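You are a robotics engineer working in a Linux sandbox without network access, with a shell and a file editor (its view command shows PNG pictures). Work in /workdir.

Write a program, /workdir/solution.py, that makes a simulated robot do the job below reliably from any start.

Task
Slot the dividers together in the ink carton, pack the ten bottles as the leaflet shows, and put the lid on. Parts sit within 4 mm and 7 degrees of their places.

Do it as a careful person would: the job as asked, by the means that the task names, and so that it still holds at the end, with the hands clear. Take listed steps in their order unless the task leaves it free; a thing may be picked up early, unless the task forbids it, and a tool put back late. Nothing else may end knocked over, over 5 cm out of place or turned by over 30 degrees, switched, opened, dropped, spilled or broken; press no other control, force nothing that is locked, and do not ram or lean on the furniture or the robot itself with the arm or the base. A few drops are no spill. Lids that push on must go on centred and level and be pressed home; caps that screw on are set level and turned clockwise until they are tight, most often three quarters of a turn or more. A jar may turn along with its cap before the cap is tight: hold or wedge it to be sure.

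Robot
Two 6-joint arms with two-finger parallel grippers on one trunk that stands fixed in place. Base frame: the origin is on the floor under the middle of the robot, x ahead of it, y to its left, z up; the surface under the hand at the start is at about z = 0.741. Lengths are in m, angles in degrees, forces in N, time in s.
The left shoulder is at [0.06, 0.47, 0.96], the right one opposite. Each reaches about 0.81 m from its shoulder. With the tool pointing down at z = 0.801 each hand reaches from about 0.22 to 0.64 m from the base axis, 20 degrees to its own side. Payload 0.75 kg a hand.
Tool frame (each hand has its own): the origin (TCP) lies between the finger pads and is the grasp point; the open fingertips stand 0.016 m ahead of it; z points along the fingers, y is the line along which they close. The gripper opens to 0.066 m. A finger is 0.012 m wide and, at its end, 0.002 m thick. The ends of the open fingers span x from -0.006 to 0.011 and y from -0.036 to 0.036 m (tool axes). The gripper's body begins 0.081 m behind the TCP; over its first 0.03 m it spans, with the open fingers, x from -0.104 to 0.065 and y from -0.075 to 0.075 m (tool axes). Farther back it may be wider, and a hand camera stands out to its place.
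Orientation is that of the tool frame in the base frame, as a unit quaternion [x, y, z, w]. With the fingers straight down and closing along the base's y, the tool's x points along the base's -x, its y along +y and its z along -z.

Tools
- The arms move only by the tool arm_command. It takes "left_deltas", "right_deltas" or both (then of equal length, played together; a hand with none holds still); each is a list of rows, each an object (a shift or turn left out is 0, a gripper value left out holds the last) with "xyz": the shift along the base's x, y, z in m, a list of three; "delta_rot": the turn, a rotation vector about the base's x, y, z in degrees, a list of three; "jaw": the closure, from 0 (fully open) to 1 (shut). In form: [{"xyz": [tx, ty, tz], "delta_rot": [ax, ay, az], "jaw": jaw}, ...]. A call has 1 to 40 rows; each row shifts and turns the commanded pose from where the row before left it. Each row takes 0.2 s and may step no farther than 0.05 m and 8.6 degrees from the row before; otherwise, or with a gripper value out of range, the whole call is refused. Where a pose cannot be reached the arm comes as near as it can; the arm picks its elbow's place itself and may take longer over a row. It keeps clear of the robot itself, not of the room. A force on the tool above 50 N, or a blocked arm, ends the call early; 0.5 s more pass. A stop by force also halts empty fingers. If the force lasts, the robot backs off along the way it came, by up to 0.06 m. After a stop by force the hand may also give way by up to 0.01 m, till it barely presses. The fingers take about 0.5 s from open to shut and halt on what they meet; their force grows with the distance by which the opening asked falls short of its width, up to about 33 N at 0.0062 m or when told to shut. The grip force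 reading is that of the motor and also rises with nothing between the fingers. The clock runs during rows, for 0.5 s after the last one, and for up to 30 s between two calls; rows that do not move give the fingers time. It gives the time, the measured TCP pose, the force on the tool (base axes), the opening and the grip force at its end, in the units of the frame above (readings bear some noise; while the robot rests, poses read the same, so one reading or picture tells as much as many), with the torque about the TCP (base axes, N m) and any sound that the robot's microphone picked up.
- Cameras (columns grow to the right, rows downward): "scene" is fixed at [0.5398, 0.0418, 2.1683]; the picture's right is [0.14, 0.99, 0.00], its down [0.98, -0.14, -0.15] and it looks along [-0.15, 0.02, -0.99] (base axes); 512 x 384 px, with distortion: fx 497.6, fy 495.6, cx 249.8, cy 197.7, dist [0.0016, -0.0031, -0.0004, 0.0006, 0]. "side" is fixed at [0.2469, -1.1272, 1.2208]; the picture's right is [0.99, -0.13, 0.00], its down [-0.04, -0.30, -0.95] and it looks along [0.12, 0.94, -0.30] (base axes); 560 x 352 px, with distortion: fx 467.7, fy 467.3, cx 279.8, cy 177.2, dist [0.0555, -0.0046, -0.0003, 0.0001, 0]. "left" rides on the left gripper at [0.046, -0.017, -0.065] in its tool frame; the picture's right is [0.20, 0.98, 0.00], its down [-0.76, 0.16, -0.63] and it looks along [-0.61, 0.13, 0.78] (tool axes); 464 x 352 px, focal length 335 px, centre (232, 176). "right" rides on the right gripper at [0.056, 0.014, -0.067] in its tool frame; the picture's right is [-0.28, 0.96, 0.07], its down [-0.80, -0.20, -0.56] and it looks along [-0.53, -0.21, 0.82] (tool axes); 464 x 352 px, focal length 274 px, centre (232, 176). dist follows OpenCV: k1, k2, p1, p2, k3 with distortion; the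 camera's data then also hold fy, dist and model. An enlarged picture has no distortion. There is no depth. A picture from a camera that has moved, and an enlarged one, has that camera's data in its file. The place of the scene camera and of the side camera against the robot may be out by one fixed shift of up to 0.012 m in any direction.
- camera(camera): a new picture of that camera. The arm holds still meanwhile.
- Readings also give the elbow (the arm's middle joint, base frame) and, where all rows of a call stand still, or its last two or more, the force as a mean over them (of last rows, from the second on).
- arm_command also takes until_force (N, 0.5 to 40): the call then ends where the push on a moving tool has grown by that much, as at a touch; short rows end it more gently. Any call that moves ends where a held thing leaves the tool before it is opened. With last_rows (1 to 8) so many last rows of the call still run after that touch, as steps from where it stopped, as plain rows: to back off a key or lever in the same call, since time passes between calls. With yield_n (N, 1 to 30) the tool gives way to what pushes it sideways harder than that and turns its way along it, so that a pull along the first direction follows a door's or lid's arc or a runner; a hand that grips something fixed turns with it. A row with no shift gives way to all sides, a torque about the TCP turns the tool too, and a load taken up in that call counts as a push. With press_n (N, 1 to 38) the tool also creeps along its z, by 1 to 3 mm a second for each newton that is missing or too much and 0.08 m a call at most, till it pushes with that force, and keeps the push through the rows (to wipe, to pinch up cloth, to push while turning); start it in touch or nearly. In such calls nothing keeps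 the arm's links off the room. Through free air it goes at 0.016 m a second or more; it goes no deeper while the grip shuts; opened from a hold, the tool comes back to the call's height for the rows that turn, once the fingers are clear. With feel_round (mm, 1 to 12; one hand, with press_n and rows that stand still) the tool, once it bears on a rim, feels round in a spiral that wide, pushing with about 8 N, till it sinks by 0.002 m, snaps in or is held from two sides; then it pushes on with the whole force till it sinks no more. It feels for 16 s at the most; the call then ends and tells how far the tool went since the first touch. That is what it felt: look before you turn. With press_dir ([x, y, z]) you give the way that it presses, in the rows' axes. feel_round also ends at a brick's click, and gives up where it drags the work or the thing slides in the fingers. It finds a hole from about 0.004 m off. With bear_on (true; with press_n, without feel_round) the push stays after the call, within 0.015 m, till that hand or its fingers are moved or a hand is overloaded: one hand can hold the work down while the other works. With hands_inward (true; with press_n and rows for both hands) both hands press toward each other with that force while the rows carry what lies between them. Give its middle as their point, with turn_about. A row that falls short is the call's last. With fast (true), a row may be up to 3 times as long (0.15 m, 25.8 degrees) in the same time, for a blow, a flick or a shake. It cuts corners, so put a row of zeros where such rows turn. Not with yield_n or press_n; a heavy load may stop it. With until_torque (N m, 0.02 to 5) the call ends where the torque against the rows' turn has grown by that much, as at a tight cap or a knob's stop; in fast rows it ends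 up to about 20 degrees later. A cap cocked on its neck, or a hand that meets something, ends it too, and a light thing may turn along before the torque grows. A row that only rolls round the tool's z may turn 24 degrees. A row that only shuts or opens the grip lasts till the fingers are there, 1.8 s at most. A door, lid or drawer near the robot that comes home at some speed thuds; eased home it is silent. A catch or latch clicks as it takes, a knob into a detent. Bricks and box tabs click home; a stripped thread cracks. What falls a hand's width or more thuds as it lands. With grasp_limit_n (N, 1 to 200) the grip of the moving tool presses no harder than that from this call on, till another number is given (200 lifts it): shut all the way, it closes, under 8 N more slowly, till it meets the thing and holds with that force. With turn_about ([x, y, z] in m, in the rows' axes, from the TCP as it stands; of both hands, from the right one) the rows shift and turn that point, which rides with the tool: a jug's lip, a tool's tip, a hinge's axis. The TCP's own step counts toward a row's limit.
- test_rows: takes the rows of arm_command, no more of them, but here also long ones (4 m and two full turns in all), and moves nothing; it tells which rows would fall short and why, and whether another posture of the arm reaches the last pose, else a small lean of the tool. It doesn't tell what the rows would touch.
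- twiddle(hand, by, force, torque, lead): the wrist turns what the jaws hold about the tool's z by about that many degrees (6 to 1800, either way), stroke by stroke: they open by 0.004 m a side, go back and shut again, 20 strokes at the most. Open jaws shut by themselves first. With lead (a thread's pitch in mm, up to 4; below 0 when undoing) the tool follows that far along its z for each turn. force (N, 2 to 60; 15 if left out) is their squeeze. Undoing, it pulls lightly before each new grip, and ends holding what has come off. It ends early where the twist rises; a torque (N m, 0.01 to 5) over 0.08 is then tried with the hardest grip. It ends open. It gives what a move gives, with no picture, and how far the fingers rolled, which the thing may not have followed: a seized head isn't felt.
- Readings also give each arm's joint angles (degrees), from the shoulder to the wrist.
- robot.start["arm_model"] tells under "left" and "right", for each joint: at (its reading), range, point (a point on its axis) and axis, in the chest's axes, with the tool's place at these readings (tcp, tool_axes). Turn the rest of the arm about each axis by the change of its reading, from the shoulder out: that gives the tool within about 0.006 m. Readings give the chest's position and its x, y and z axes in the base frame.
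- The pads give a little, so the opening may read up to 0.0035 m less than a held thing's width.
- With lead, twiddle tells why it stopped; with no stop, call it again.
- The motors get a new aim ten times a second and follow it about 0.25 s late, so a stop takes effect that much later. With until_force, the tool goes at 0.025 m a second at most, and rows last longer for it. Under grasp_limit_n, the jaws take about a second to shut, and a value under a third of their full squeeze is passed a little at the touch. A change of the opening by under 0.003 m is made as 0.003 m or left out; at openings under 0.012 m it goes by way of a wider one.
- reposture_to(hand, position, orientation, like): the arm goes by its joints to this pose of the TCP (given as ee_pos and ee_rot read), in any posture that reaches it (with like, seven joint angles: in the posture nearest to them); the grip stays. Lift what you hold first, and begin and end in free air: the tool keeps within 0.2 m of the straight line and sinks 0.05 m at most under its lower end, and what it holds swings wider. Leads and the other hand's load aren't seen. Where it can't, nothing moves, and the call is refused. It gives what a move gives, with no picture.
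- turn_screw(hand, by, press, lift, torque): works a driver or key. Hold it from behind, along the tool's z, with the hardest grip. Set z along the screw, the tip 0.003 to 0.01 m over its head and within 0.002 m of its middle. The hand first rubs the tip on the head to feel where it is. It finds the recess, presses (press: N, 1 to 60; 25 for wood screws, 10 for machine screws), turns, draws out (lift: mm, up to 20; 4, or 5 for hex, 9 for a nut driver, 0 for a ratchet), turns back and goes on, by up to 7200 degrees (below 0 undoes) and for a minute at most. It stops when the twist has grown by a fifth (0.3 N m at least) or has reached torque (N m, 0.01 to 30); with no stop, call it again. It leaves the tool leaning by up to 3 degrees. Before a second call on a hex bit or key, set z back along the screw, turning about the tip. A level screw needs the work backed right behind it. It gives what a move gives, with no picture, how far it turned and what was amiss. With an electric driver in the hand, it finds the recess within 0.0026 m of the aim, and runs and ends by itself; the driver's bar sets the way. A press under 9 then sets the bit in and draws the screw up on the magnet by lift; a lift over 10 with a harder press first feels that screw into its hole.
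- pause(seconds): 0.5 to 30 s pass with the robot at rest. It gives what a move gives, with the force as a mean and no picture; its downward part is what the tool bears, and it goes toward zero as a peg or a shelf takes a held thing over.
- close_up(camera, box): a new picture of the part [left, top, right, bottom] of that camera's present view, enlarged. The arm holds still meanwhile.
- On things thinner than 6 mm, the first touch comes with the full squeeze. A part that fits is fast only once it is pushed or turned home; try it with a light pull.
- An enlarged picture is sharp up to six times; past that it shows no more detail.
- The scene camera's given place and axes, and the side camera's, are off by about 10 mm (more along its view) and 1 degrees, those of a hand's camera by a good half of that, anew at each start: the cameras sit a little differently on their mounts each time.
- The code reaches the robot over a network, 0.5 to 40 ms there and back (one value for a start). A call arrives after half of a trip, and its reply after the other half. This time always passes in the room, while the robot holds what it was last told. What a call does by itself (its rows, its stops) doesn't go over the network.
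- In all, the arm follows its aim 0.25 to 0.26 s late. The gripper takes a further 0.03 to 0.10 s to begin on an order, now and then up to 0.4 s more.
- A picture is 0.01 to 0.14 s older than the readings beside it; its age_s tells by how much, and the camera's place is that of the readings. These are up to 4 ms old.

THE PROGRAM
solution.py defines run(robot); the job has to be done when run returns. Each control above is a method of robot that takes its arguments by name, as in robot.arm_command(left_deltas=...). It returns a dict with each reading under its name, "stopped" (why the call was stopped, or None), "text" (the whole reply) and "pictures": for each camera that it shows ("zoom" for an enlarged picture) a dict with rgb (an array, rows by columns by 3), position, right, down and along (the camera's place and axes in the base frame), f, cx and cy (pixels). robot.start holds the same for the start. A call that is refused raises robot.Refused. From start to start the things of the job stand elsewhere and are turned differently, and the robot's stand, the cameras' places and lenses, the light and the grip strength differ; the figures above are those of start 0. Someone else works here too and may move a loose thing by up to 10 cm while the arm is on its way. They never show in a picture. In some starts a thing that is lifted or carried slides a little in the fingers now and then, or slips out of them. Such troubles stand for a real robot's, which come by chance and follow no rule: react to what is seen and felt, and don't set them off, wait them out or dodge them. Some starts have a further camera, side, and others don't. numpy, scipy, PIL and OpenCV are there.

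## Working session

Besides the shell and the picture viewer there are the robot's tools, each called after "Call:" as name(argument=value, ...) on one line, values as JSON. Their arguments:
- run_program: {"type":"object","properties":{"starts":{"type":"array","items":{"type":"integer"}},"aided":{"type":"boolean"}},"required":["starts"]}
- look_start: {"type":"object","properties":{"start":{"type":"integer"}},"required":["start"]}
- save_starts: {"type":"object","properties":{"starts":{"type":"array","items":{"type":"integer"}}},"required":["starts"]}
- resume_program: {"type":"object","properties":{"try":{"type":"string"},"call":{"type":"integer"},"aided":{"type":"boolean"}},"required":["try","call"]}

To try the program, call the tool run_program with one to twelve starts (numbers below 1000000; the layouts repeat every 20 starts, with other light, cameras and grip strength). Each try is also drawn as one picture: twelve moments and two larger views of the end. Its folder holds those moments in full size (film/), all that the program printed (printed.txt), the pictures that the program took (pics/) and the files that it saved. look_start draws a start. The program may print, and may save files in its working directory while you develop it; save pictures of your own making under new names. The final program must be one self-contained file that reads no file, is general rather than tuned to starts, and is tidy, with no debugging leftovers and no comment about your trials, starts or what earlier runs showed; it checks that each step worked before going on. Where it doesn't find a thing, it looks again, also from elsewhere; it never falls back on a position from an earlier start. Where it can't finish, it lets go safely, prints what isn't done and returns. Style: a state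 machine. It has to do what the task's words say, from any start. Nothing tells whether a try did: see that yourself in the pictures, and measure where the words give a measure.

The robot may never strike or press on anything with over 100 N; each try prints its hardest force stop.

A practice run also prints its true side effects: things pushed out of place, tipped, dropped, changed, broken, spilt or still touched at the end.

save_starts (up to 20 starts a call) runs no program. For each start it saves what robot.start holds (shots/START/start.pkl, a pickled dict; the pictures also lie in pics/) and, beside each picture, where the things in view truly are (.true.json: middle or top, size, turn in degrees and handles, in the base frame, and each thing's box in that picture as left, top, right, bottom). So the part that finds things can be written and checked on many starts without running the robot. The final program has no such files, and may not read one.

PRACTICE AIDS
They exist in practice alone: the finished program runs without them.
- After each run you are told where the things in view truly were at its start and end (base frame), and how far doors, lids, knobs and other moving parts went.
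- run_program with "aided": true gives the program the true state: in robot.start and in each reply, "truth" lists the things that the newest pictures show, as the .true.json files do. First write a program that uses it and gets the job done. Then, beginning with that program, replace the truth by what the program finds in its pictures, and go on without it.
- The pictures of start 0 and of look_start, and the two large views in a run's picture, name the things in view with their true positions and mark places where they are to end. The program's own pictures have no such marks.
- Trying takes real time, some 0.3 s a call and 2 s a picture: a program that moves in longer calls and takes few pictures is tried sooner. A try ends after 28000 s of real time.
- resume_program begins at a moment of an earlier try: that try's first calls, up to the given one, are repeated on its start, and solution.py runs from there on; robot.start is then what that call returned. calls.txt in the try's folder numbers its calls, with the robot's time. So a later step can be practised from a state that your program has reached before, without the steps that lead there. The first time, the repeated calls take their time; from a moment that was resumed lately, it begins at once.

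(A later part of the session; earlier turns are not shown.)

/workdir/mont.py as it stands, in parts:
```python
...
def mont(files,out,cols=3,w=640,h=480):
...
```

```bash
cd /workdir && cat dev/exp_aided1.py && cat solution.py && cat mont.py && cat shots/0/pics/*scene.true.json | head -c 3000
```

```text
import sys,pickle; sys.path.insert(0,'/workdir/dev')
from arm1 import *
def zoom(robot,cam,p,size):
    c=robot.start['pictures'][cam]; d=np.array(p)-c['position']; z=d@c['along']
    u=c['cx']+c['f']*(d@c['right'])/z; v=c['cy']+c['f']*(d@c['down'])/z; w=size*c['f']/z/2
    robot.close_up(camera=cam,box=[int(u-w),int(v-w*.7),int(u+w),int(v+w*.7)])
def run(robot):
    log=open('log.txt','w')
    L=Arm(robot,'left',[-0.49,-0.3,0.03,1.6,-1.14,-1.32],[-3.58,-1.65,0.31],[0.18,0.31])
    R=Arm(robot,'right',[-1.05,-0.51,-0.41,3.65,3.38,-2.4],[9.78,-3.99,-1.49],[0.35,0.59])
    def things(n): return [t for t in L.r['truth'] if t['name']==n]
    def P(t,near):
        y=(t['yaw']-near+90)%180-90+near; return T(rz(y*D),t['centre'])
    def rel(tag,n,r=None):
        c=P(things('ink carton')[0],40)
        for t in things(n):
            p=(inv(c)@np.r_[t['centre'],1])[:3]*1000
            if abs(p[0])<120 and abs(p[1])<50: print(tag,n,p.round(1),t['yaw'],t['tilt'],things('ink carton')[0]['centre'],file=log)
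    R.line(T(down(0),[0.3,-0.30,1.0]))
    t=things('ink carton')[0]; C=P(t,0); G=T(DOWN,[0,0.0435,0.031+0.0])
    L.line(up(C@G,0.06),jaw=0.6); L.line(up(C@G,0.025)); L.settle(log=log); L.line(C@G,step=0.01); L.settle(log=log)
    print(L.jaw(1,grasp_limit_n=12)['left_finger_gap'])
    L.line(up(C@G,0.02),step=0.01); print(things('ink carton'))
    C=T(rz(40*D),[0.33,0.06,C[2,3]])
    L.line(up(C@G,0.02)); L.line(C@G,step=0.005); L.settle(log=log); L.jaw(0.6); L.line(up(C@G,0.12)); print(things('ink carton'))
    robot.camera(camera='scene')
    for k in range(5):
        name='short divider' if k else 'long divider'
        t=max([t for t in things(name) if t['centre'][1]>0.25],key=lambda t:t['centre'][0])
        G=T(DOWN,[-0.02 if k else 0,0,0.026]); M=P(t,-85 if k else 95)@G
        L.line(up(M,0.10),jaw=0.7); L.line(up(M,0.025)); L.settle(log=log); L.line(M,step=0.01); L.settle(log=log)
        print(L.jaw(1,grasp_limit_n=200)['left_finger_gap'])
        L.line(up(M,0.10),step=0.015)
        C=P(things('ink carton')[0],40)
        O=C@(T(rz(-90*D),[[0,0.0635,-0.0635,0.0212,-0.0212][k],0,-0.0005]) if k else T(np.eye(3),[0,0,-0.0005]))
        M=O@G; tip=(0,0,0.054)
        L.line(up(M,0.10)); L.line(up(M,0.066),step=0.01); L.settle(tip,log=log); rel('hover',name); robot.camera(camera='left')
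        zoom(robot,'side',M[:3,3]+[0,0,0.02],0.2)
        for dz in (0.048,0.034,0.012):
            L.line(up(M,dz),step=0.005); L.settle(tip,log=log,n=4); rel('dz%g'%dz,name)
        L.line(up(M,-0.001),step=0.003); print(L.err(tip)*1000,file=log); rel('down',name)
        L.jaw(0.8); rel('open',name); L.line(up(M,0.10),step=0.01); rel('up',name)
        zoom(robot,'side',M[:3,3],0.2); L.r['truth']=robot.camera(camera='scene')['truth']
    L.line(T(rz(-0.9)@ry(-0.3)@DOWN,[0.27,0.17,0.88]),jaw=0); rel('end','long divider')
    robot.camera(camera='left')
    zoom(robot,'scene',C[:3,3],0.27)
    L.r['truth']=robot.camera(camera='scene')['truth']
    for k,near in enumerate(([0.32,-0.075],[0.33,-0.295],[0.42,-0.086])):
        t=min(things('ink bottle'),key=lambda t:np.linalg.norm(np.array(t['centre'][:2])-near))
        az=lambda p: np.arctan2(p[1]+0.47,p[0]-0.06)
        G=T(ry(-15*D)@DOWN,[0,0,0.042-0.003]); M=T(rz(az(t['centre'])),t['centre'])@G; tip=(inv(G)@[0,0,-0.042,1])[:3]
        R.line(up(M,0.10),jaw=0.3); R.line(up(M,0.03)); R.settle(log=log); robot.camera(camera='right'); R.line(M,step=0.01); R.settle(log=log)
        print(R.jaw(1)['right_finger_gap'])
        R.line(up(M,0.11),step=0.02); L.r=R.r
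        C=P(things('ink carton')[0],40); p=(C@[[-0.085,-0.085,-0.0425][k],[0.022,-0.022,0.022][k],0.0135,1])[:3]
        M=T(rz(az(p)),p)@G
        R.line(up(M,0.11)); R.line(up(M,0.08)); R.line(up(M,0.066),step=0.01); R.settle(tip,log=log); L.r=R.r; rel('hover','ink bottle')
        robot.camera(camera='right'); robot.camera(camera='left')
        zoom(robot,'side',M[:3,3]+[0,0,0.02],0.2); robot.camera(camera='scene')
        R.line(up(M,0.045),step=0.005); R.settle(tip,log=log,n=2); L.r=R.r; rel('in','ink bottle')
        R.line(up(M,0),step=0.005); print(R.err(tip)*1000,file=log)
        R.jaw(0.5); R.line(up(M,0.10),step=0.01); L.r=R.r; rel('up','ink bottle')
    R.line(T(rz(0.9)@ry(-0.4)@DOWN,[0.25,-0.15,0.88]),jaw=0)
    L.line(T(down(0),[0.3,0.6,1.0]))
    zoom(robot,'side',[0.6,0.38,0.78],0.25); print(robot.pause(seconds=0.5)['truth'],file=log)
    zoom(robot,'scene',[0.6,0.38,0.78],0.25); print(robot.pause(seconds=0.5)['truth'],file=log)
import sys,pickle; sys.path.insert(0,'/workdir/dev')
from arm1 import *
def run(robot):
    L=Arm(robot,'left',[0]*6,[0]*3,[0]*2); R=Arm(robot,'right',[0]*6,[0]*3,[0]*2)
    for A,s in ((L,1),(R,-1)):
        q=ik(T(down(s*0.9),[0.22,s*0.68,1.03]),A.h); q0=A.aim
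        A.send([q0+(q-q0)*k/22 for k in range(1,23)])
    pics=[]; r=robot.camera(camera='scene'); full=r['pictures']['scene']; things={}
    for j in range(3):
        for i in range(3):
            r=robot.close_up(camera='scene',box=[i*168,j*126,i*168+176,j*126+132]); pics.append(r['pictures']['zoom'])
            for t in r['truth']: things[(t['name'],tuple(t['centre']))]=t
    pickle.dump(dict(full=full,tiles=pics,truth=list(things.values()),cams=list(robot.start['pictures'])),open('survey.pkl','wb'))
import sys,cv2,numpy as np,os
def mont(files,out,cols=3,w=640,h=480):
    ims=[]
    for f in files:
        im=cv2.imread(f) if isinstance(f,str) else f
        s=min(w/im.shape[1],h/im.shape[0])
        im=cv2.resize(im,None,fx=s,fy=s,interpolation=cv2.INTER_CUBIC if s>1 else cv2.INTER_AREA)
        c=np.zeros((h,w,3),np.uint8); c[:im.shape[0],:im.shape[1]]=im[:h,:w]
        if isinstance(f,str): cv2.putText(c,os.path.basename(f)[:-4],(4,16),0,0.5,(0,255,255),1)
        ims.append(c)
    while len(ims)%cols: ims.append(ims[0]*0)
    cv2.imwrite(out,np.vstack([np.hstack(ims[i:i+cols]) for i in range(0,len(ims),cols)]))
if __name__=='__main__':
    cols=int(sys.argv[1]); w=int(sys.argv[2])
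    mont(sys.argv[3:],'v/m.png',cols,w,int(w*0.76))
{"time_s": 0.0, "things": [{"name": "ink carton", "centre": [0.364, 0.111, 0.773], "size": [0.221, 0.091, 0.063], "yaw": 127.0, "tilt": 0, "foot_top_z": [0.741, 0.804], "box": [230, 172, 297, 250]}, {"name": "long divider", "centre": [0.363, 0.404, 0.778], "size": [0.214, 0.003, 0.057], "yaw": 99.0, "tilt": 0, "foot_top_z": [0.749, 0.806], "box": [335, 181, 412, 208]}, {"name": "short divider", "centre": [0.223, 0.381, 0.778], "size": [0.083, 0.003, 0.057], "yaw": 99.0, "tilt": 0, "foot_top_z": [0.749, 0.806], "box": [341, 141, 372, 156]}, {"name": "short divider", "centre": [0.254, 0.407, 0.778], "size": [0.083, 0.003, 0.057], "yaw": 100.0, "tilt": 0, "foot_top_z": [0.749, 0.806], "box": [351, 151, 383, 164]}, {"name": "short divider", "centre": [0.293, 0.392, 0.778], "size": [0.083, 0.003, 0.057], "yaw": 99.0, "tilt": 0, "foot_top_z": [0.749, 0.806], "box": [349, 165, 380, 178]}, {"name": "short divider", "centre": [0.328, 0.398, 0.778], "size": [0.083, 0.003, 0.057], "yaw": 99.0, "tilt": 0, "foot_top_z": [0.749, 0.806], "box": [353, 176, 384, 189]}, {"name": "ink bottle", "centre": [0.543, 0.066, 0.784], "size": [0.038, 0.038, 0.085], "yaw": -74.0, "tilt": 0, "foot_top_z": [0.741, 0.826], "box": [256, 269, 270, 283]}, {"name": "ink bottle", "centre": [0.256, -0.331, 0.784], "size": [0.038, 0.038, 0.085], "yaw": 19.0, "tilt": 0, "foot_top_z": [0.741, 0.826], "box": [101, 188, 120, 203]}, {"name": "ink bottle", "centre": [0.332, -0.07, 0.784], "size": [0.038, 0.038, 0.085], "yaw": -104.0, "tilt": 0, "foot_top_z": [0.741, 0.826], "box": [197, 201, 213, 217]}, {"name": "ink bottle", "centre": [0.424, -0.113, 0.784], "size": [0.038, 0.038, 0.085], "yaw": -79.0, "tilt": 0, "foot_top_z": [0.741, 0.826], "box": [186, 236, 202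, 250]}, {"name": "ink bottle", "centre": [0.53, -0.238, 0.784], "size": [0.038, 0.038, 0.085], "yaw": 69.0, "tilt": 0, "foot_top_z": [0.741, 0.826], "box": [145, 281, 162, 295]}, {"name": "ink bottle", "centre": [0.437, -0.214, 0.784], "size": [0.038, 0.038, 0.085], "yaw": -76.0, "tilt": 0, "foot_top_z": [0.741, 0.826], "box": [150, 245, 167, 260]}, {"name": "ink bottle", "centre": [0.534, -0.125, 0.784], "size": [0.038, 0.038, 0.085], "yaw": -100.0, "tilt": 0, "foot_top_z": [0.741, 0.826], "box": [186, 277, 203, 291]}, {"name": "ink bottle", "centre": [0.355, -0.122, 0.784], "size": [0.038, 0.038, 0.085], "yaw": -165.0, "tilt": 0, "foot_top_z": [0.741, 0.826], "box": [180, 212, 195, 227]}, {"name": "ink bottle", "centre": [0.252, -0.251, 0.784], "size": [0.038, 0.038, 0.085], "yaw": -95.0, "tilt": 0, "foot_top_z": [0.741, 0.826], "box": [129, 183, 143, 197]}, {"name": "ink bottle", "centre": [0.382, -0.339, 0.784], "size": [0.038, 0.038, 0.085], "yaw": -117.0, "tilt": 0, "foot_top_z": [0.741, 0.826], "box": [102, 233, 122, 247]}]}
```

```bash
cd /workdir && python3 - <<'E'
import pickle,cv2,numpy as np,glob
from mont import mont
ims=[]
for d in sorted(glob.glob('runs/010_*')):
    s=pickle.load(open(d+'/survey.pkl','rb'))
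    ims.append(s['full']['rgb'][...,::-1].copy())
mont(ims[:6],'v/m.png',3,660,500)
E
ls runs/009_start47/pics runs/002_start0/pics runs/003_start13/pics
```

```text
runs/002_start0/pics:
000_left.json
000_left.png
000_right.json
000_right.png
000_scene.json
000_scene.png
000_side.json
000_side.png
001_zoom.json
001_zoom.png
002_zoom.json
002_zoom.png
003_zoom.json
003_zoom.png
004_zoom.json
004_zoom.png
005_zoom.json
005_zoom.png
006_zoom.json
006_zoom.png
007_zoom.json
007_zoom.png
008_zoom.json
008_zoom.png

runs/003_start13/pics:
000_left.json
000_left.png
000_right.json
000_right.png
000_scene.json
000_scene.png
000_side.json
000_side.png
001_zoom.json
001_zoom.png
002_zoom.json
002_zoom.png
003_zoom.json
003_zoom.png
004_zoom.json
004_zoom.png
005_zoom.json
005_zoom.png
007_scene.json
007_scene.png
008_side.json
008_side.png

runs/009_start47/pics:
000_left.json
000_left.png
000_right.json
000_right.png
000_scene.json
000_scene.png
000_side.json
000_side.png
029_scene.json
029_scene.png
047_left.json
047_left.png
048_zoom.json
048_zoom.png
056_zoom.json
056_zoom.png
057_scene.json
057_scene.png
069_left.json
069_left.png
070_zoom.json
070_zoom.png
085_zoom.json
085_zoom.png
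086_scene.json
086_scene.png
100_left.json
100_left.png
101_zoom.json
101_zoom.png
120_zoom.json
120_zoom.png
121_scene.json
121_scene.png
137_left.json
137_left.png
138_zoom.json
138_zoom.png
154_zoom.json
154_zoom.png
155_scene.json
155_scene.png
176_left.json
176_left.png
177_zoom.json
177_zoom.png
188_zoom.json
188_zoom.png
189_scene.json
189_scene.png
191_left.json
191_left.png
192_zoom.json
192_zoom.png
193_scene.json
193_scene.png
198_right.json
198_right.png
210_right.json
210_right.png
211_left.json
211_left.png
212_zoom.json
212_zoom.png
213_scene.json
213_scene.png
224_right.json
224_right.png
236_right.json
236_right.png
237_left.json
237_left.png
238_zoom.json
238_zoom.png
239_scene.json
239_scene.png
251_right.json
251_right.png
268_right.json
268_right.png
269_left.json
269_left.png
270_zoom.json
270_zoom.png
271_scene.json
271_scene.png
```

View /workdir/v/m.png

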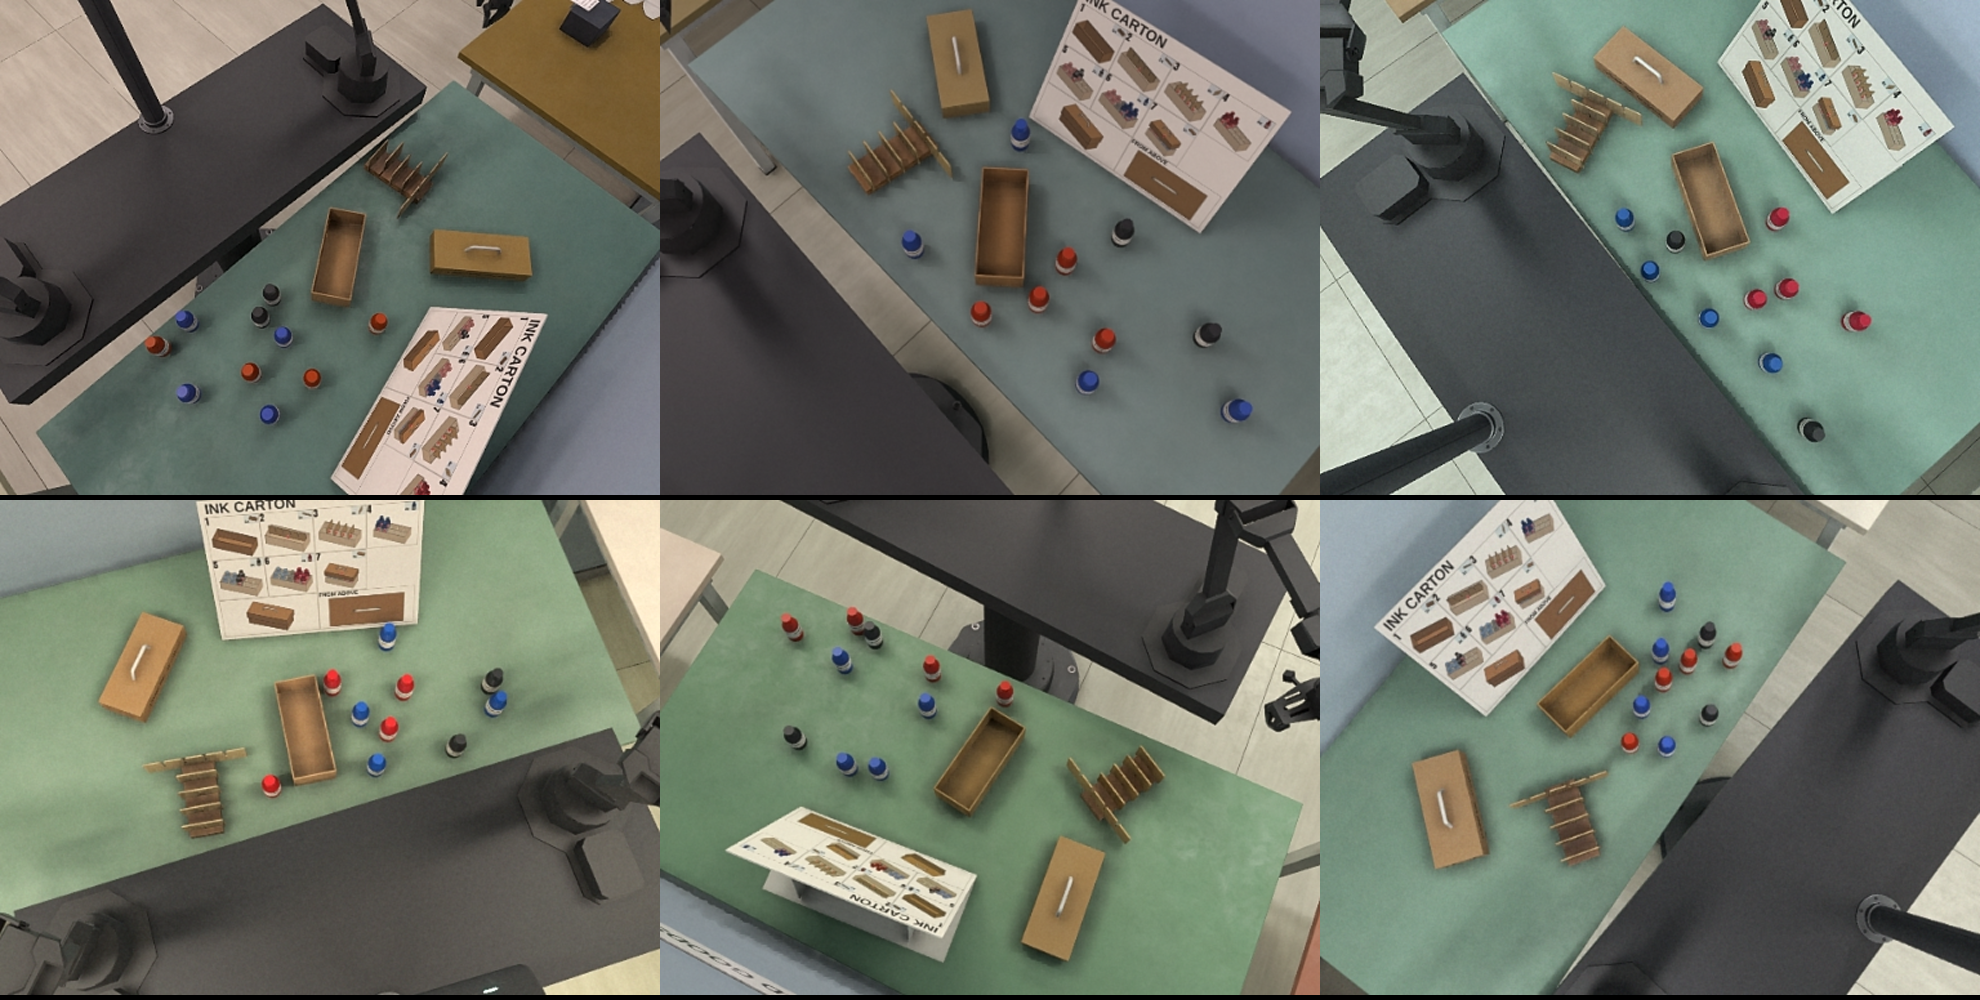

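```bash
cd /workdir && P=runs/009_start47/pics; python3 mont.py 4 480 $P/000_left.png $P/000_right.png $P/047_left.png $P/069_left.png $P/137_left.png $P/191_left.png $P/198_right.png $P/210_right.png $P/211_left.png $P/237_left.png $P/177_zoom.png $P/270_zoom.png
```

```text
(no output)
```

View /workdir/v/m.png

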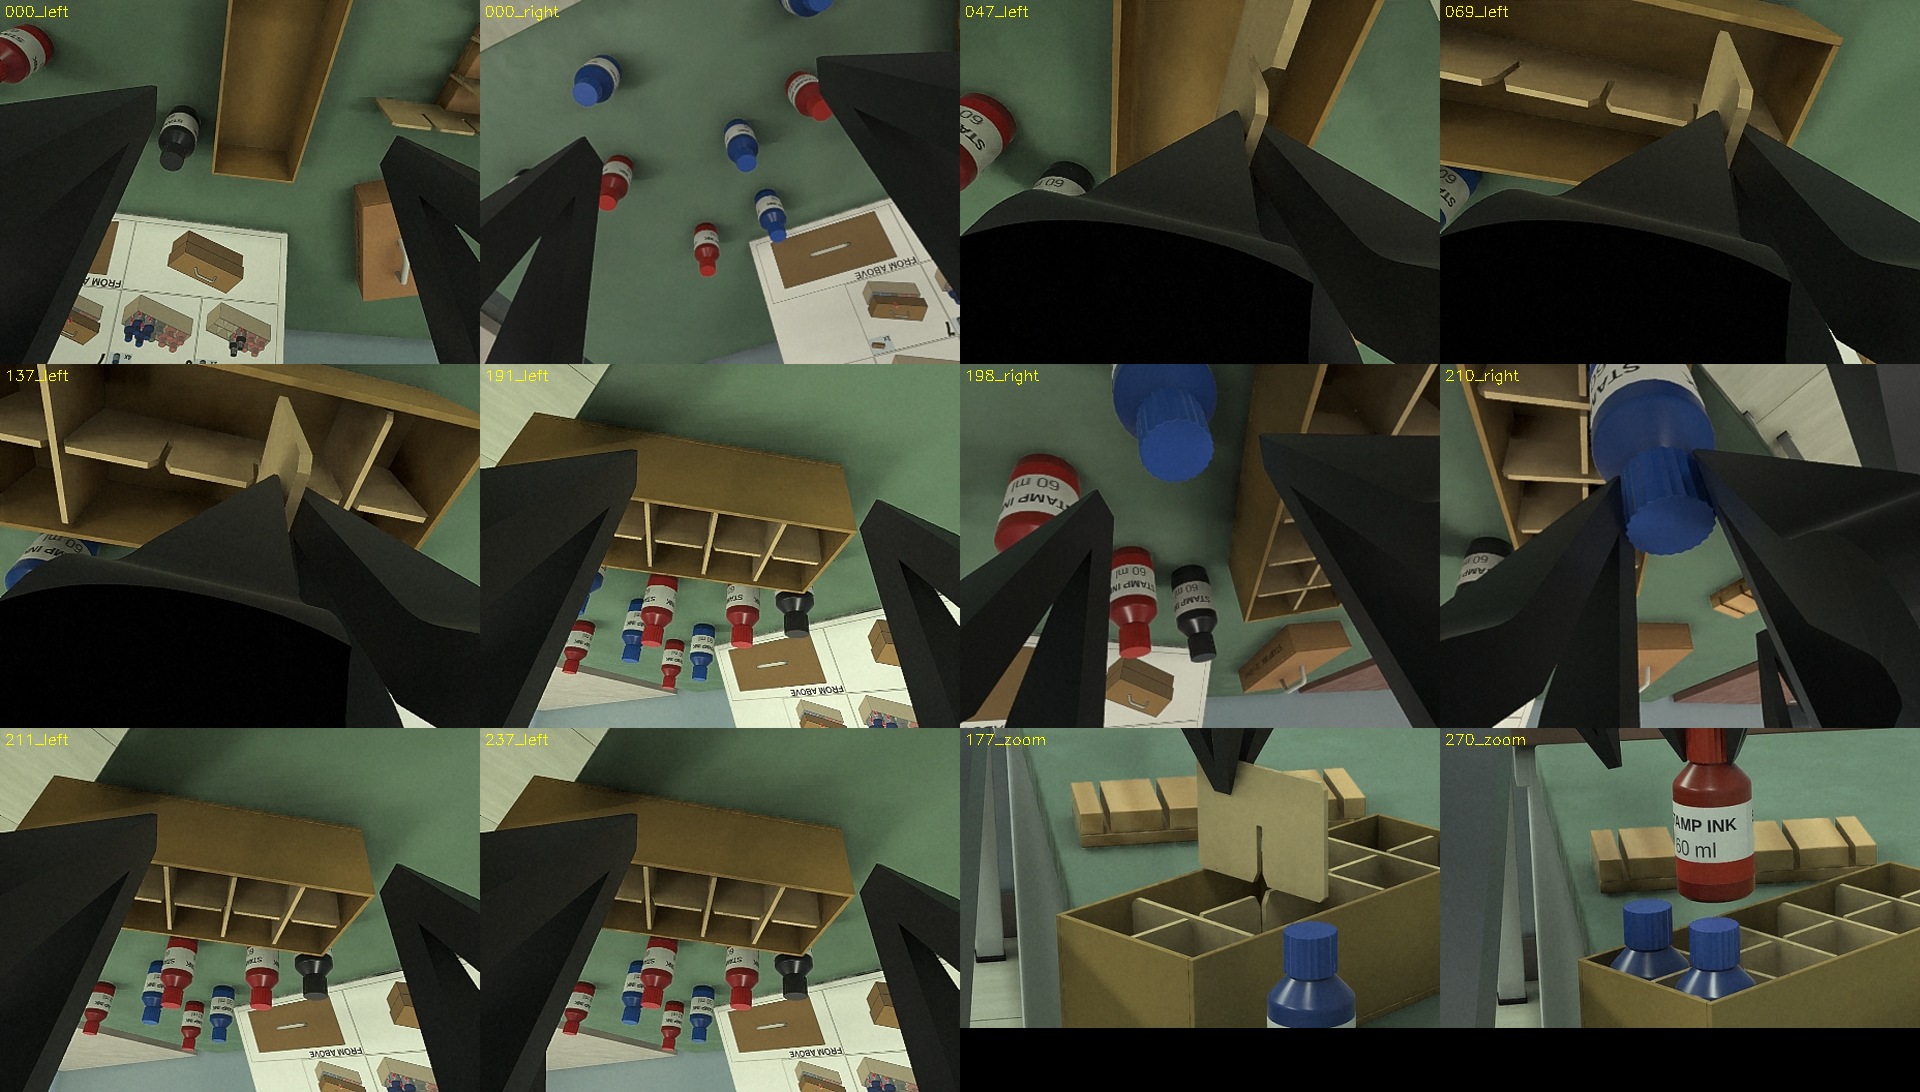

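```bash
cd /workdir && python3 mont.py 4 480 runs/002_start0/pics/00[1-8]_zoom.png runs/003_start13/pics/00[1-4]_zoom.png
```

```text
(no output)
```

View /workdir/v/m.png

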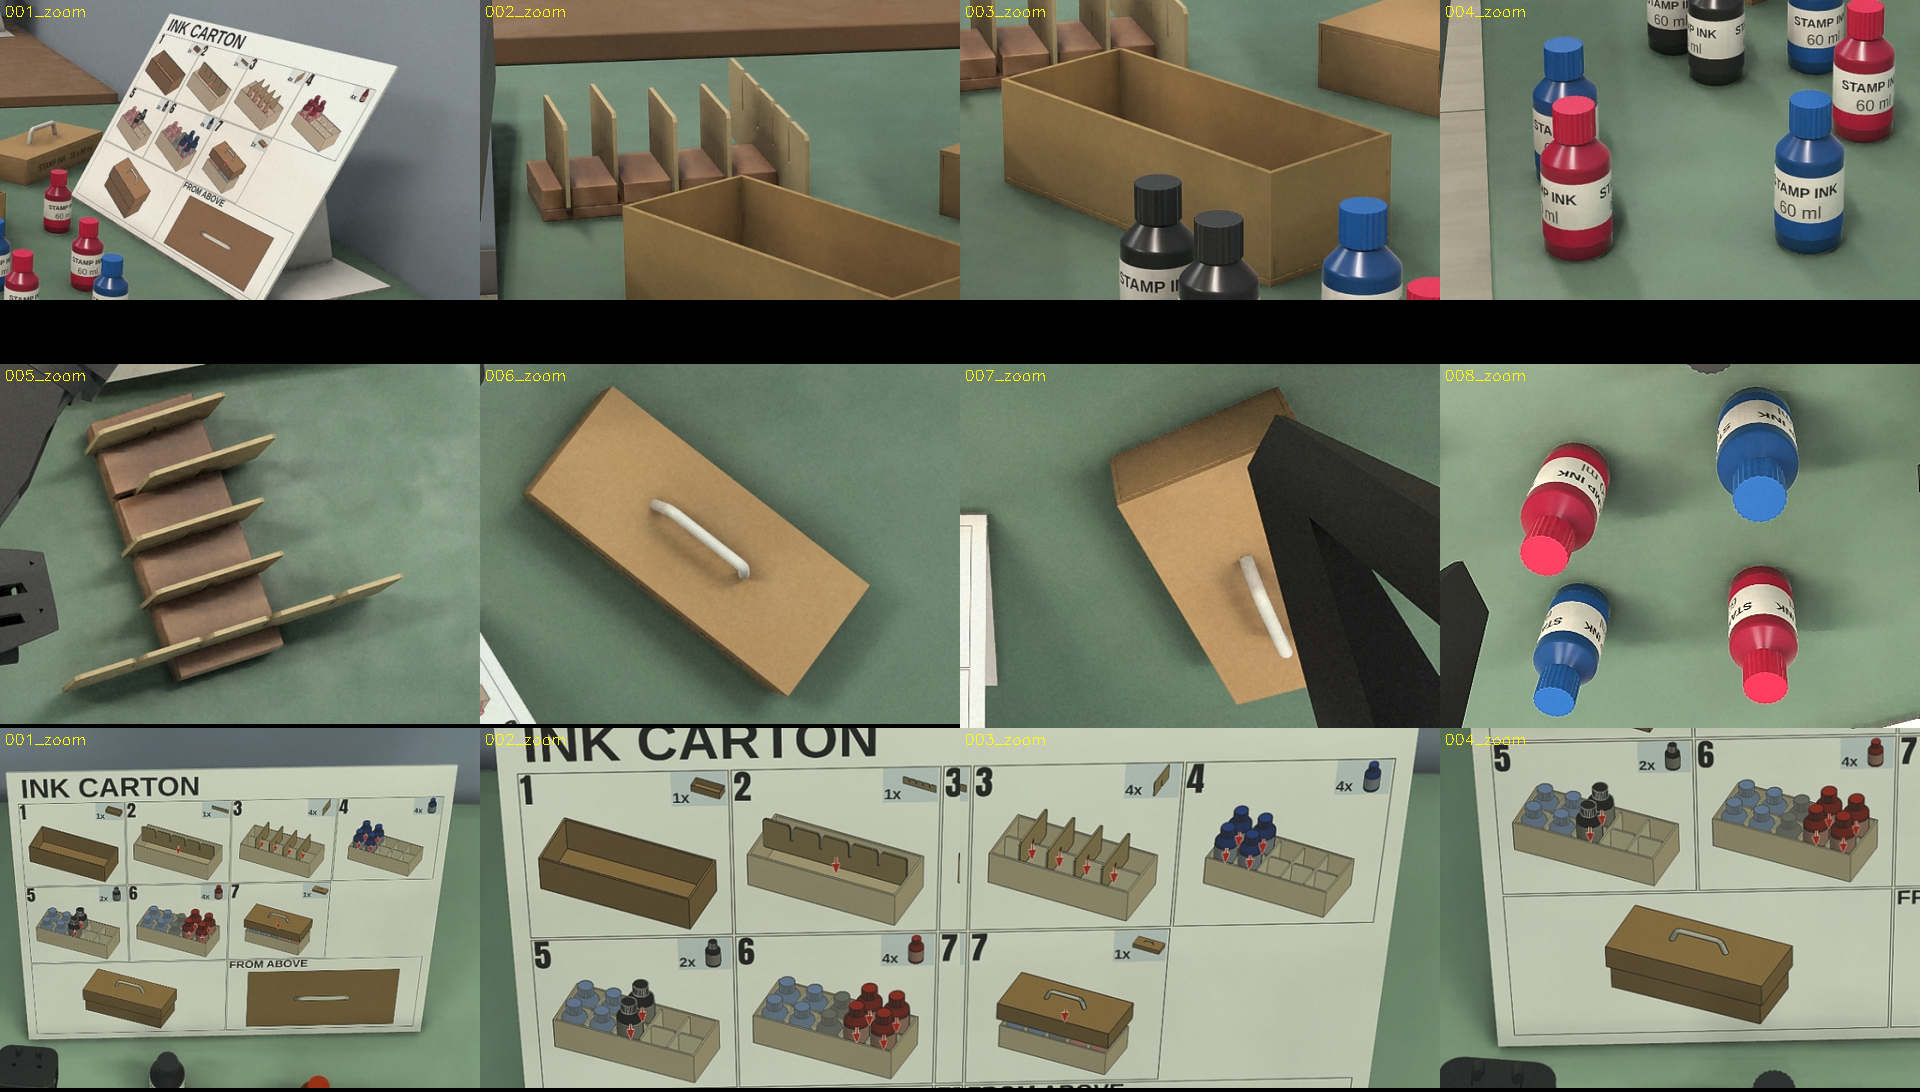

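```bash
cd /workdir && python3 - <<'E'
import cv2,numpy as np
P='runs/009_start47/pics/'
a=cv2.imread(P+'048_zoom.png'); b=cv2.imread(P+'070_zoom.png'); c=cv2.imread(P+'270_zoom.png')
print(a.shape)
up=lambda im,k: cv2.resize(im,None,fx=k,fy=k,interpolation=cv2.INTER_CUBIC)
A=up(a,2); B=up(b[:235,180:480],3)[:704]; C=up(c[:235,200:380],3)[:704]
cv2.imwrite('v/m.png',np.hstack([A[:,100:1000],B[:,100:800],C[:,80:460]]))
E
cat runs/009_start47/pics/270_zoom.json; cat runs/009_start47/pics/210_right.json; grep -l dist shots/*/pics/*left.json shots/*/pics/*right.json | wc -l; ls runs/009_start47 runs/009_start47/film
```

```text
(350, 560, 3)
{"position": [0.231, -0.9121, 1.1375], "right": [0.9858, -0.1679, 0.0], "down": [-0.0575, -0.3373, -0.9396], "along": [0.1578, 0.9263, -0.3422], "f": 2477.7, "cx": 555.0, "cy": 319.6, "age_s": 0.025}{"position": [0.2107, -0.0235, 0.9383], "right": [-0.8115, 0.5721, 0.1193], "down": [0.3959, 0.388, 0.8323], "along": [0.4298, 0.7226, -0.5413], "f": 301.2, "cx": 232.0, "cy": 176.0, "age_s": 0.043}0
runs/009_start47:
calls.txt
film
film.png
log.txt
pics
printed.txt
solution.py

runs/009_start47/film:
00_0s.png
01_23s.png
02_37s.png
03_59s.png
04_83s.png
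05_100s.png
06_114s.png
07_146s.png
08_173s.png
09_196s.png
10_221s.png
11_251s.pngTraceback (most recent call last):
  File "<stdin>", line 7, in <module>
    return _nx.concatenate(arrs, 1, dtype=dtype, casting=casting)
           ~~~~~~~~~~~~~~~^^^^^^^^^^^^^^^^^^^^^^^^^^^^^^^^^^^^^^^
ValueError: all the input array dimensions except for the concatenation axis must match exactly, but along dimension 0, the array at index 0 has size 700 and the array at index 1 has size 704
```

View /workdir/v/m.png

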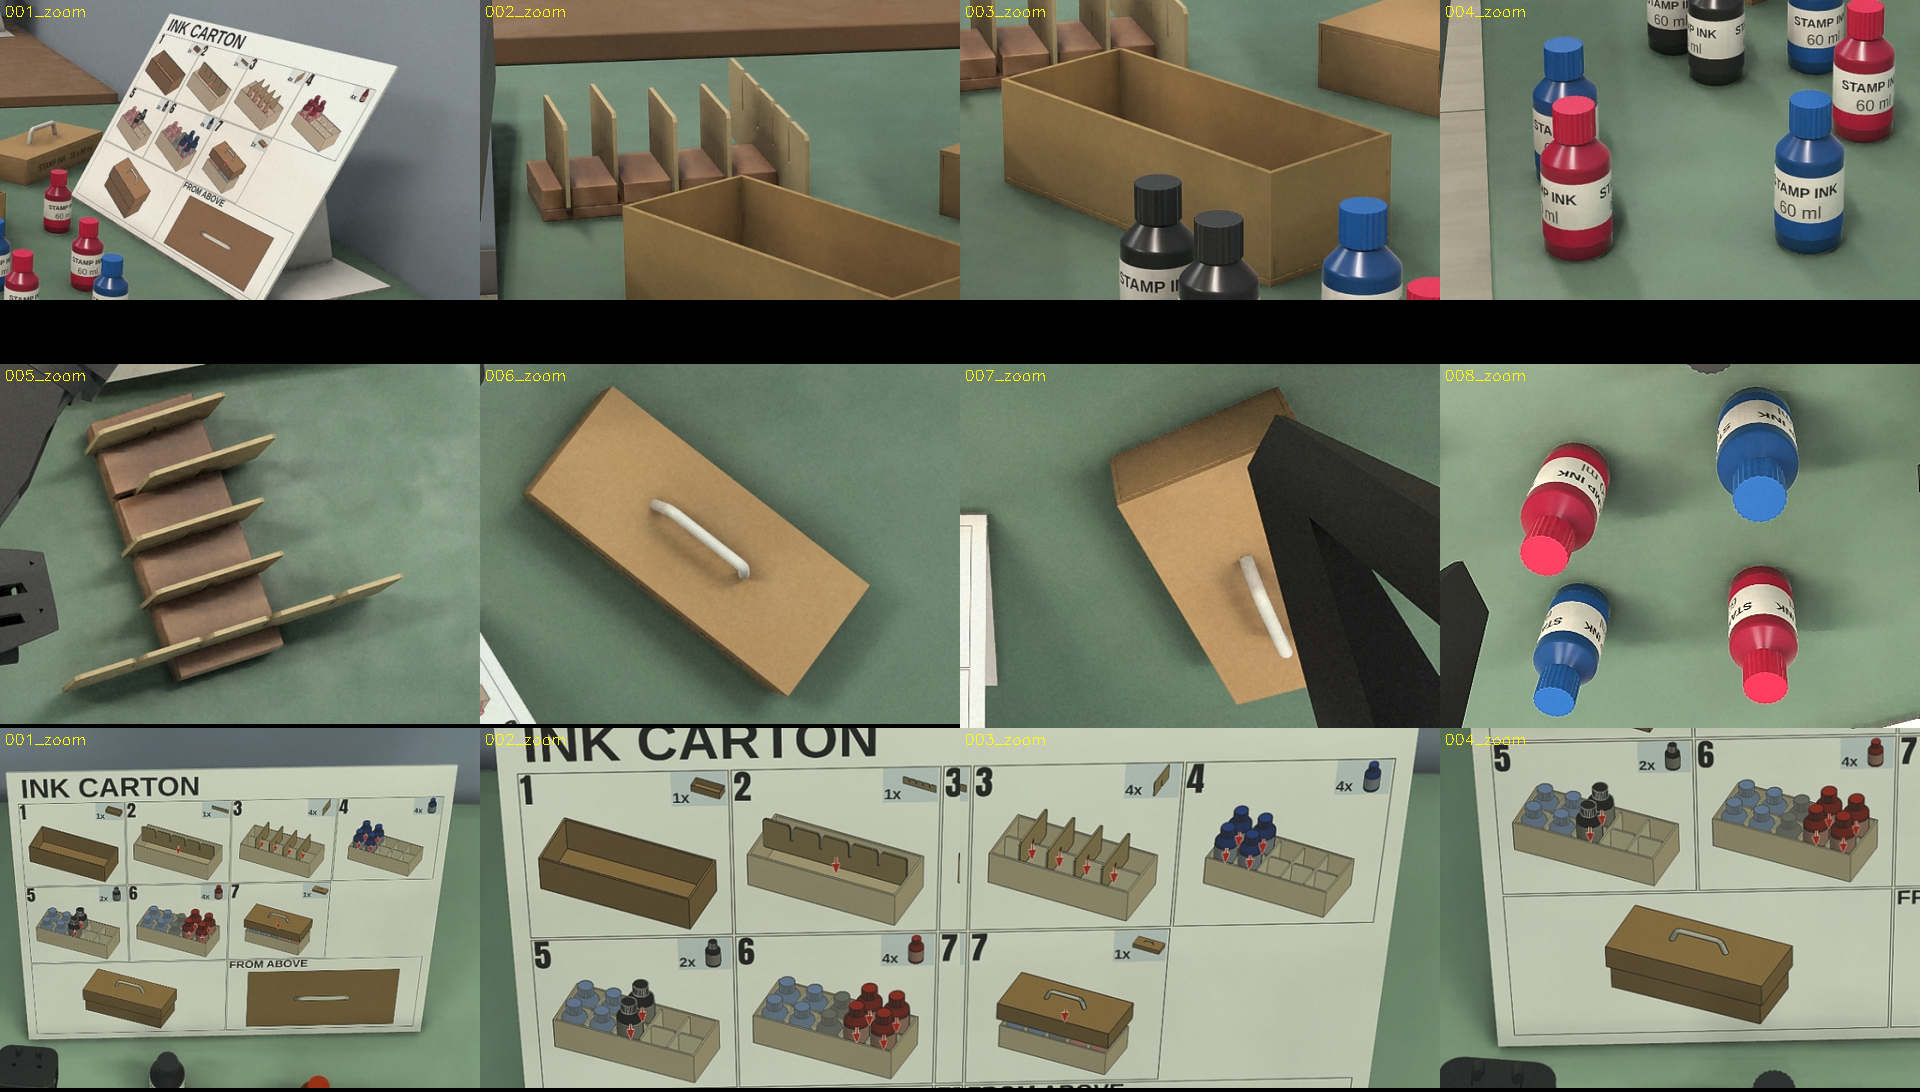

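```bash
cd /workdir && python3 - <<'E'
import cv2,numpy as np
P='runs/009_start47/pics/'
a=cv2.imread(P+'048_zoom.png'); b=cv2.imread(P+'070_zoom.png'); c=cv2.imread(P+'270_zoom.png')
up=lambda im,k: cv2.resize(im,None,fx=k,fy=k,interpolation=cv2.INTER_CUBIC)
A=up(a,2); B=up(b[:235,180:480],3)[:700]; C=up(c[:235,200:380],3)[:700]
cv2.imwrite('v/m.png',np.hstack([A[:,100:1000],B[:,100:800],C[:,80:460]]))
E
```

```text
(no output)
```

View /workdir/v/m.png

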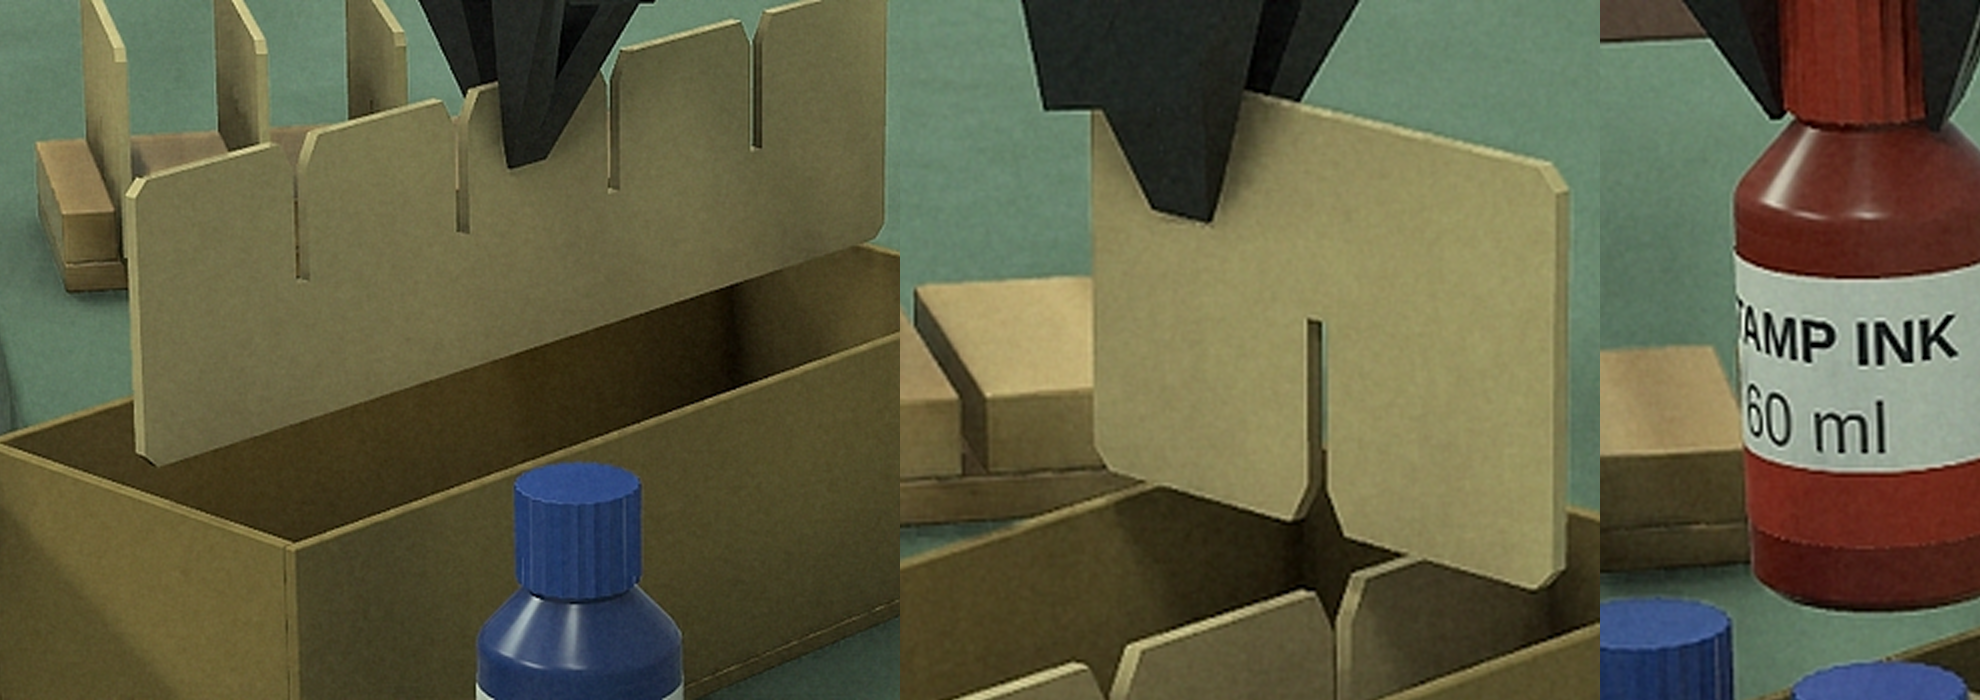

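View /workdir/runs/009_start47/film.png

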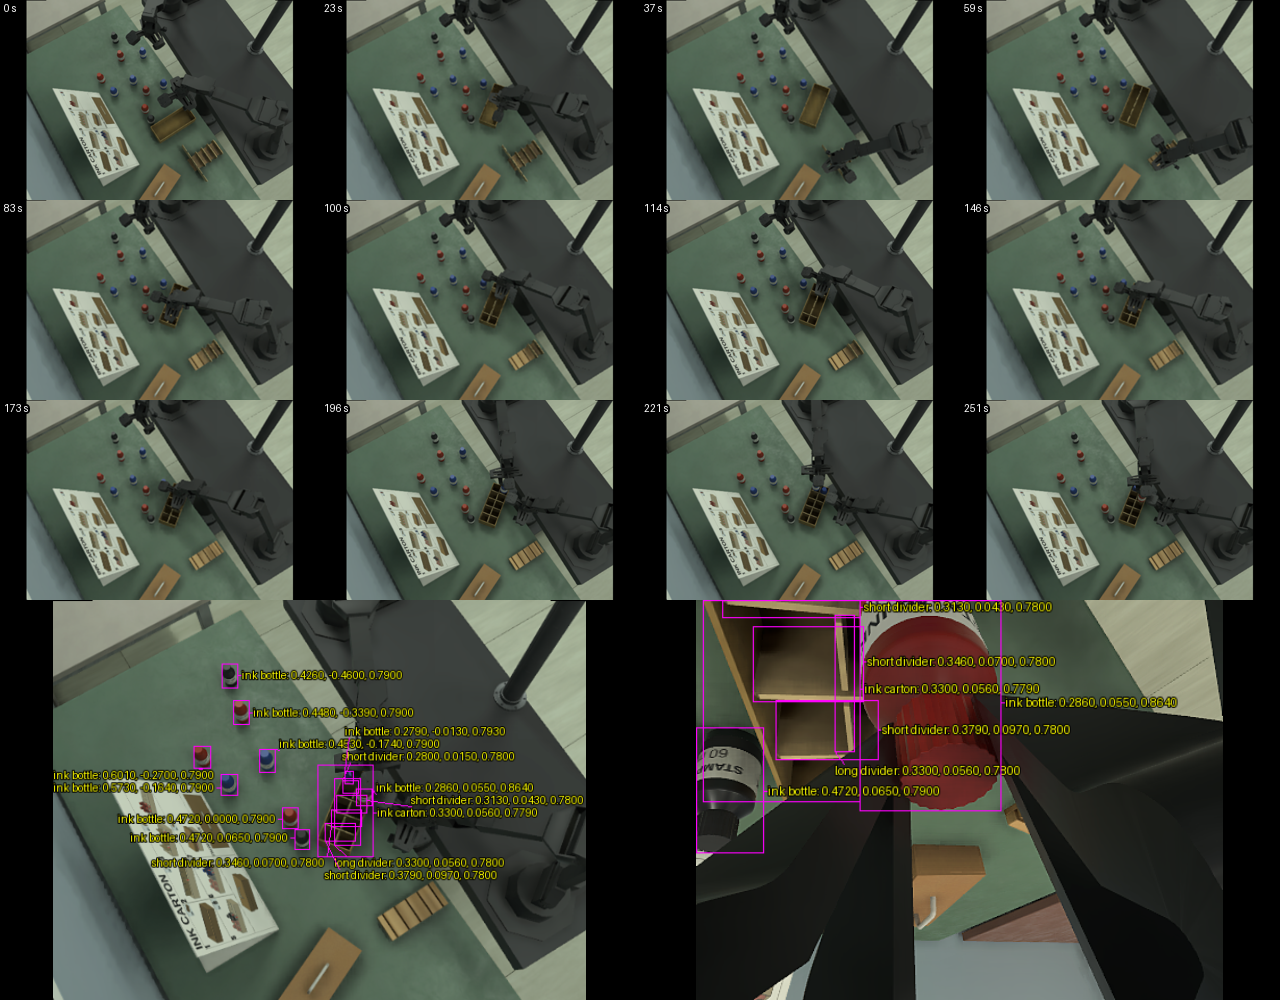

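```bash
mkdir -p /workdir/src && cd /workdir && python3 - <<'E'
import pickle,cv2,numpy as np,glob
from mont import mont
ims=[]
for d in sorted(glob.glob('runs/010_*')):
    s=pickle.load(open(d+'/survey.pkl','rb')); F=s['full']; t=s['tiles']
    if not ims:
        print({k:v for k,v in F.items() if k!='rgb'})
        for x in t: print(x['f'],x['cx'],x['cy'],x['rgb'].shape,x['rgb'].mean((0,1)).round(0))
    c=np.mean([x['centre'] for x in s['truth'] if 'divider' in x['name']],0)
    f=t[0]['f']; cx=t[0]['cx']; cy=t[0]['cy']; W=int(cx-t[-1]['cx'])+512; H=int(cy-t[-1]['cy'])+384
    M=np.zeros((H,W,3),np.uint8)
    for x in t:
        k=f/x['f']; A=np.array([[k,0,cx-k*x['cx']],[0,k,cy-k*x['cy']]])
        cv2.warpAffine(x['rgb'],A,(W,H),dst=M,borderMode=cv2.BORDER_TRANSPARENT)
    dd=c-F['position']; z=dd@F['along']; u=int(cx+f*(dd@F['right'])/z); v=int(cy+f*(dd@F['down'])/z)
    print(d,F['rgb'].shape,round(z/f*1000,2),'mm/px, off vertical',round(np.degrees(np.arccos(-dd[2]/np.linalg.norm(dd)))))
    r=int(0.14*f/z)
    ims.append(cv2.getRectSubPix(M,(2*r,2*r),(u,v))[...,::-1].copy())
    cv2.imwrite('v/mosaic_%s.png'%d[-3:],M[...,::-1])
mont(ims,'v/m.png',4,440,440)
E
```

```text
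{'position': array([ 0.6166, -0.1847,  1.7558]), 'right': array([0.6689, 0.7434, 0.    ]), 'down': array([ 0.688 , -0.619 , -0.3789]), 'along': array([-0.2816,  0.2534, -0.9255]), 'f': 336.1, 'cx': 253.2, 'cy': 198.2, 'fy': 335.7, 'dist': array([-0.0174,  0.01  , -0.0011,  0.0005,  0.    ]), 'model': 'radial', 'age_s': 0.049}
967.5 734.4 574.6 (384, 512, 3) [150. 137. 126.]
971.0 248.0 575.4 (384, 512, 3) [93. 87. 82.]
970.3 -239.4 575.1 (384, 512, 3) [112.  98.  71.]
966.2 734.1 209.2 (384, 512, 3) [87. 82. 80.]
974.7 247.8 209.8 (384, 512, 3) [82. 85. 76.]
969.4 -239.1 209.1 (384, 512, 3) [ 96. 102.  91.]
962.0 732.7 -154.7 (384, 512, 3) [ 99. 105.  97.]
966.8 248.0 -155.3 (384, 512, 3) [119. 120. 110.]
963.8 -236.7 -154.8 (384, 512, 3) [123. 120. 120.]
runs/010_start100 (384, 512, 3) 1.18 mm/px, off vertical 34
runs/010_start101 (384, 512, 3) 0.87 mm/px, off vertical 28
runs/010_start102 (384, 512, 3) 1.0 mm/px, off vertical 24
runs/010_start103 (384, 512, 3) 0.91 mm/px, off vertical 16
runs/010_start105 (384, 512, 3) 0.98 mm/px, off vertical 19
runs/010_start108 (384, 512, 3) 0.94 mm/px, off vertical 9
runs/010_start109 (384, 512, 3) 0.92 mm/px, off vertical 9
runs/010_start111 (384, 512, 3) 0.91 mm/px, off vertical 18
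runs/010_start114 (384, 512, 3) 0.95 mm/px, off vertical 18
runs/010_start116 (384, 512, 3) 1.01 mm/px, off vertical 23
runs/010_start117 (384, 512, 3) 0.85 mm/px, off vertical 22
runs/010_start119 (384, 512, 3) 1.0 mm/px, off vertical 10
```

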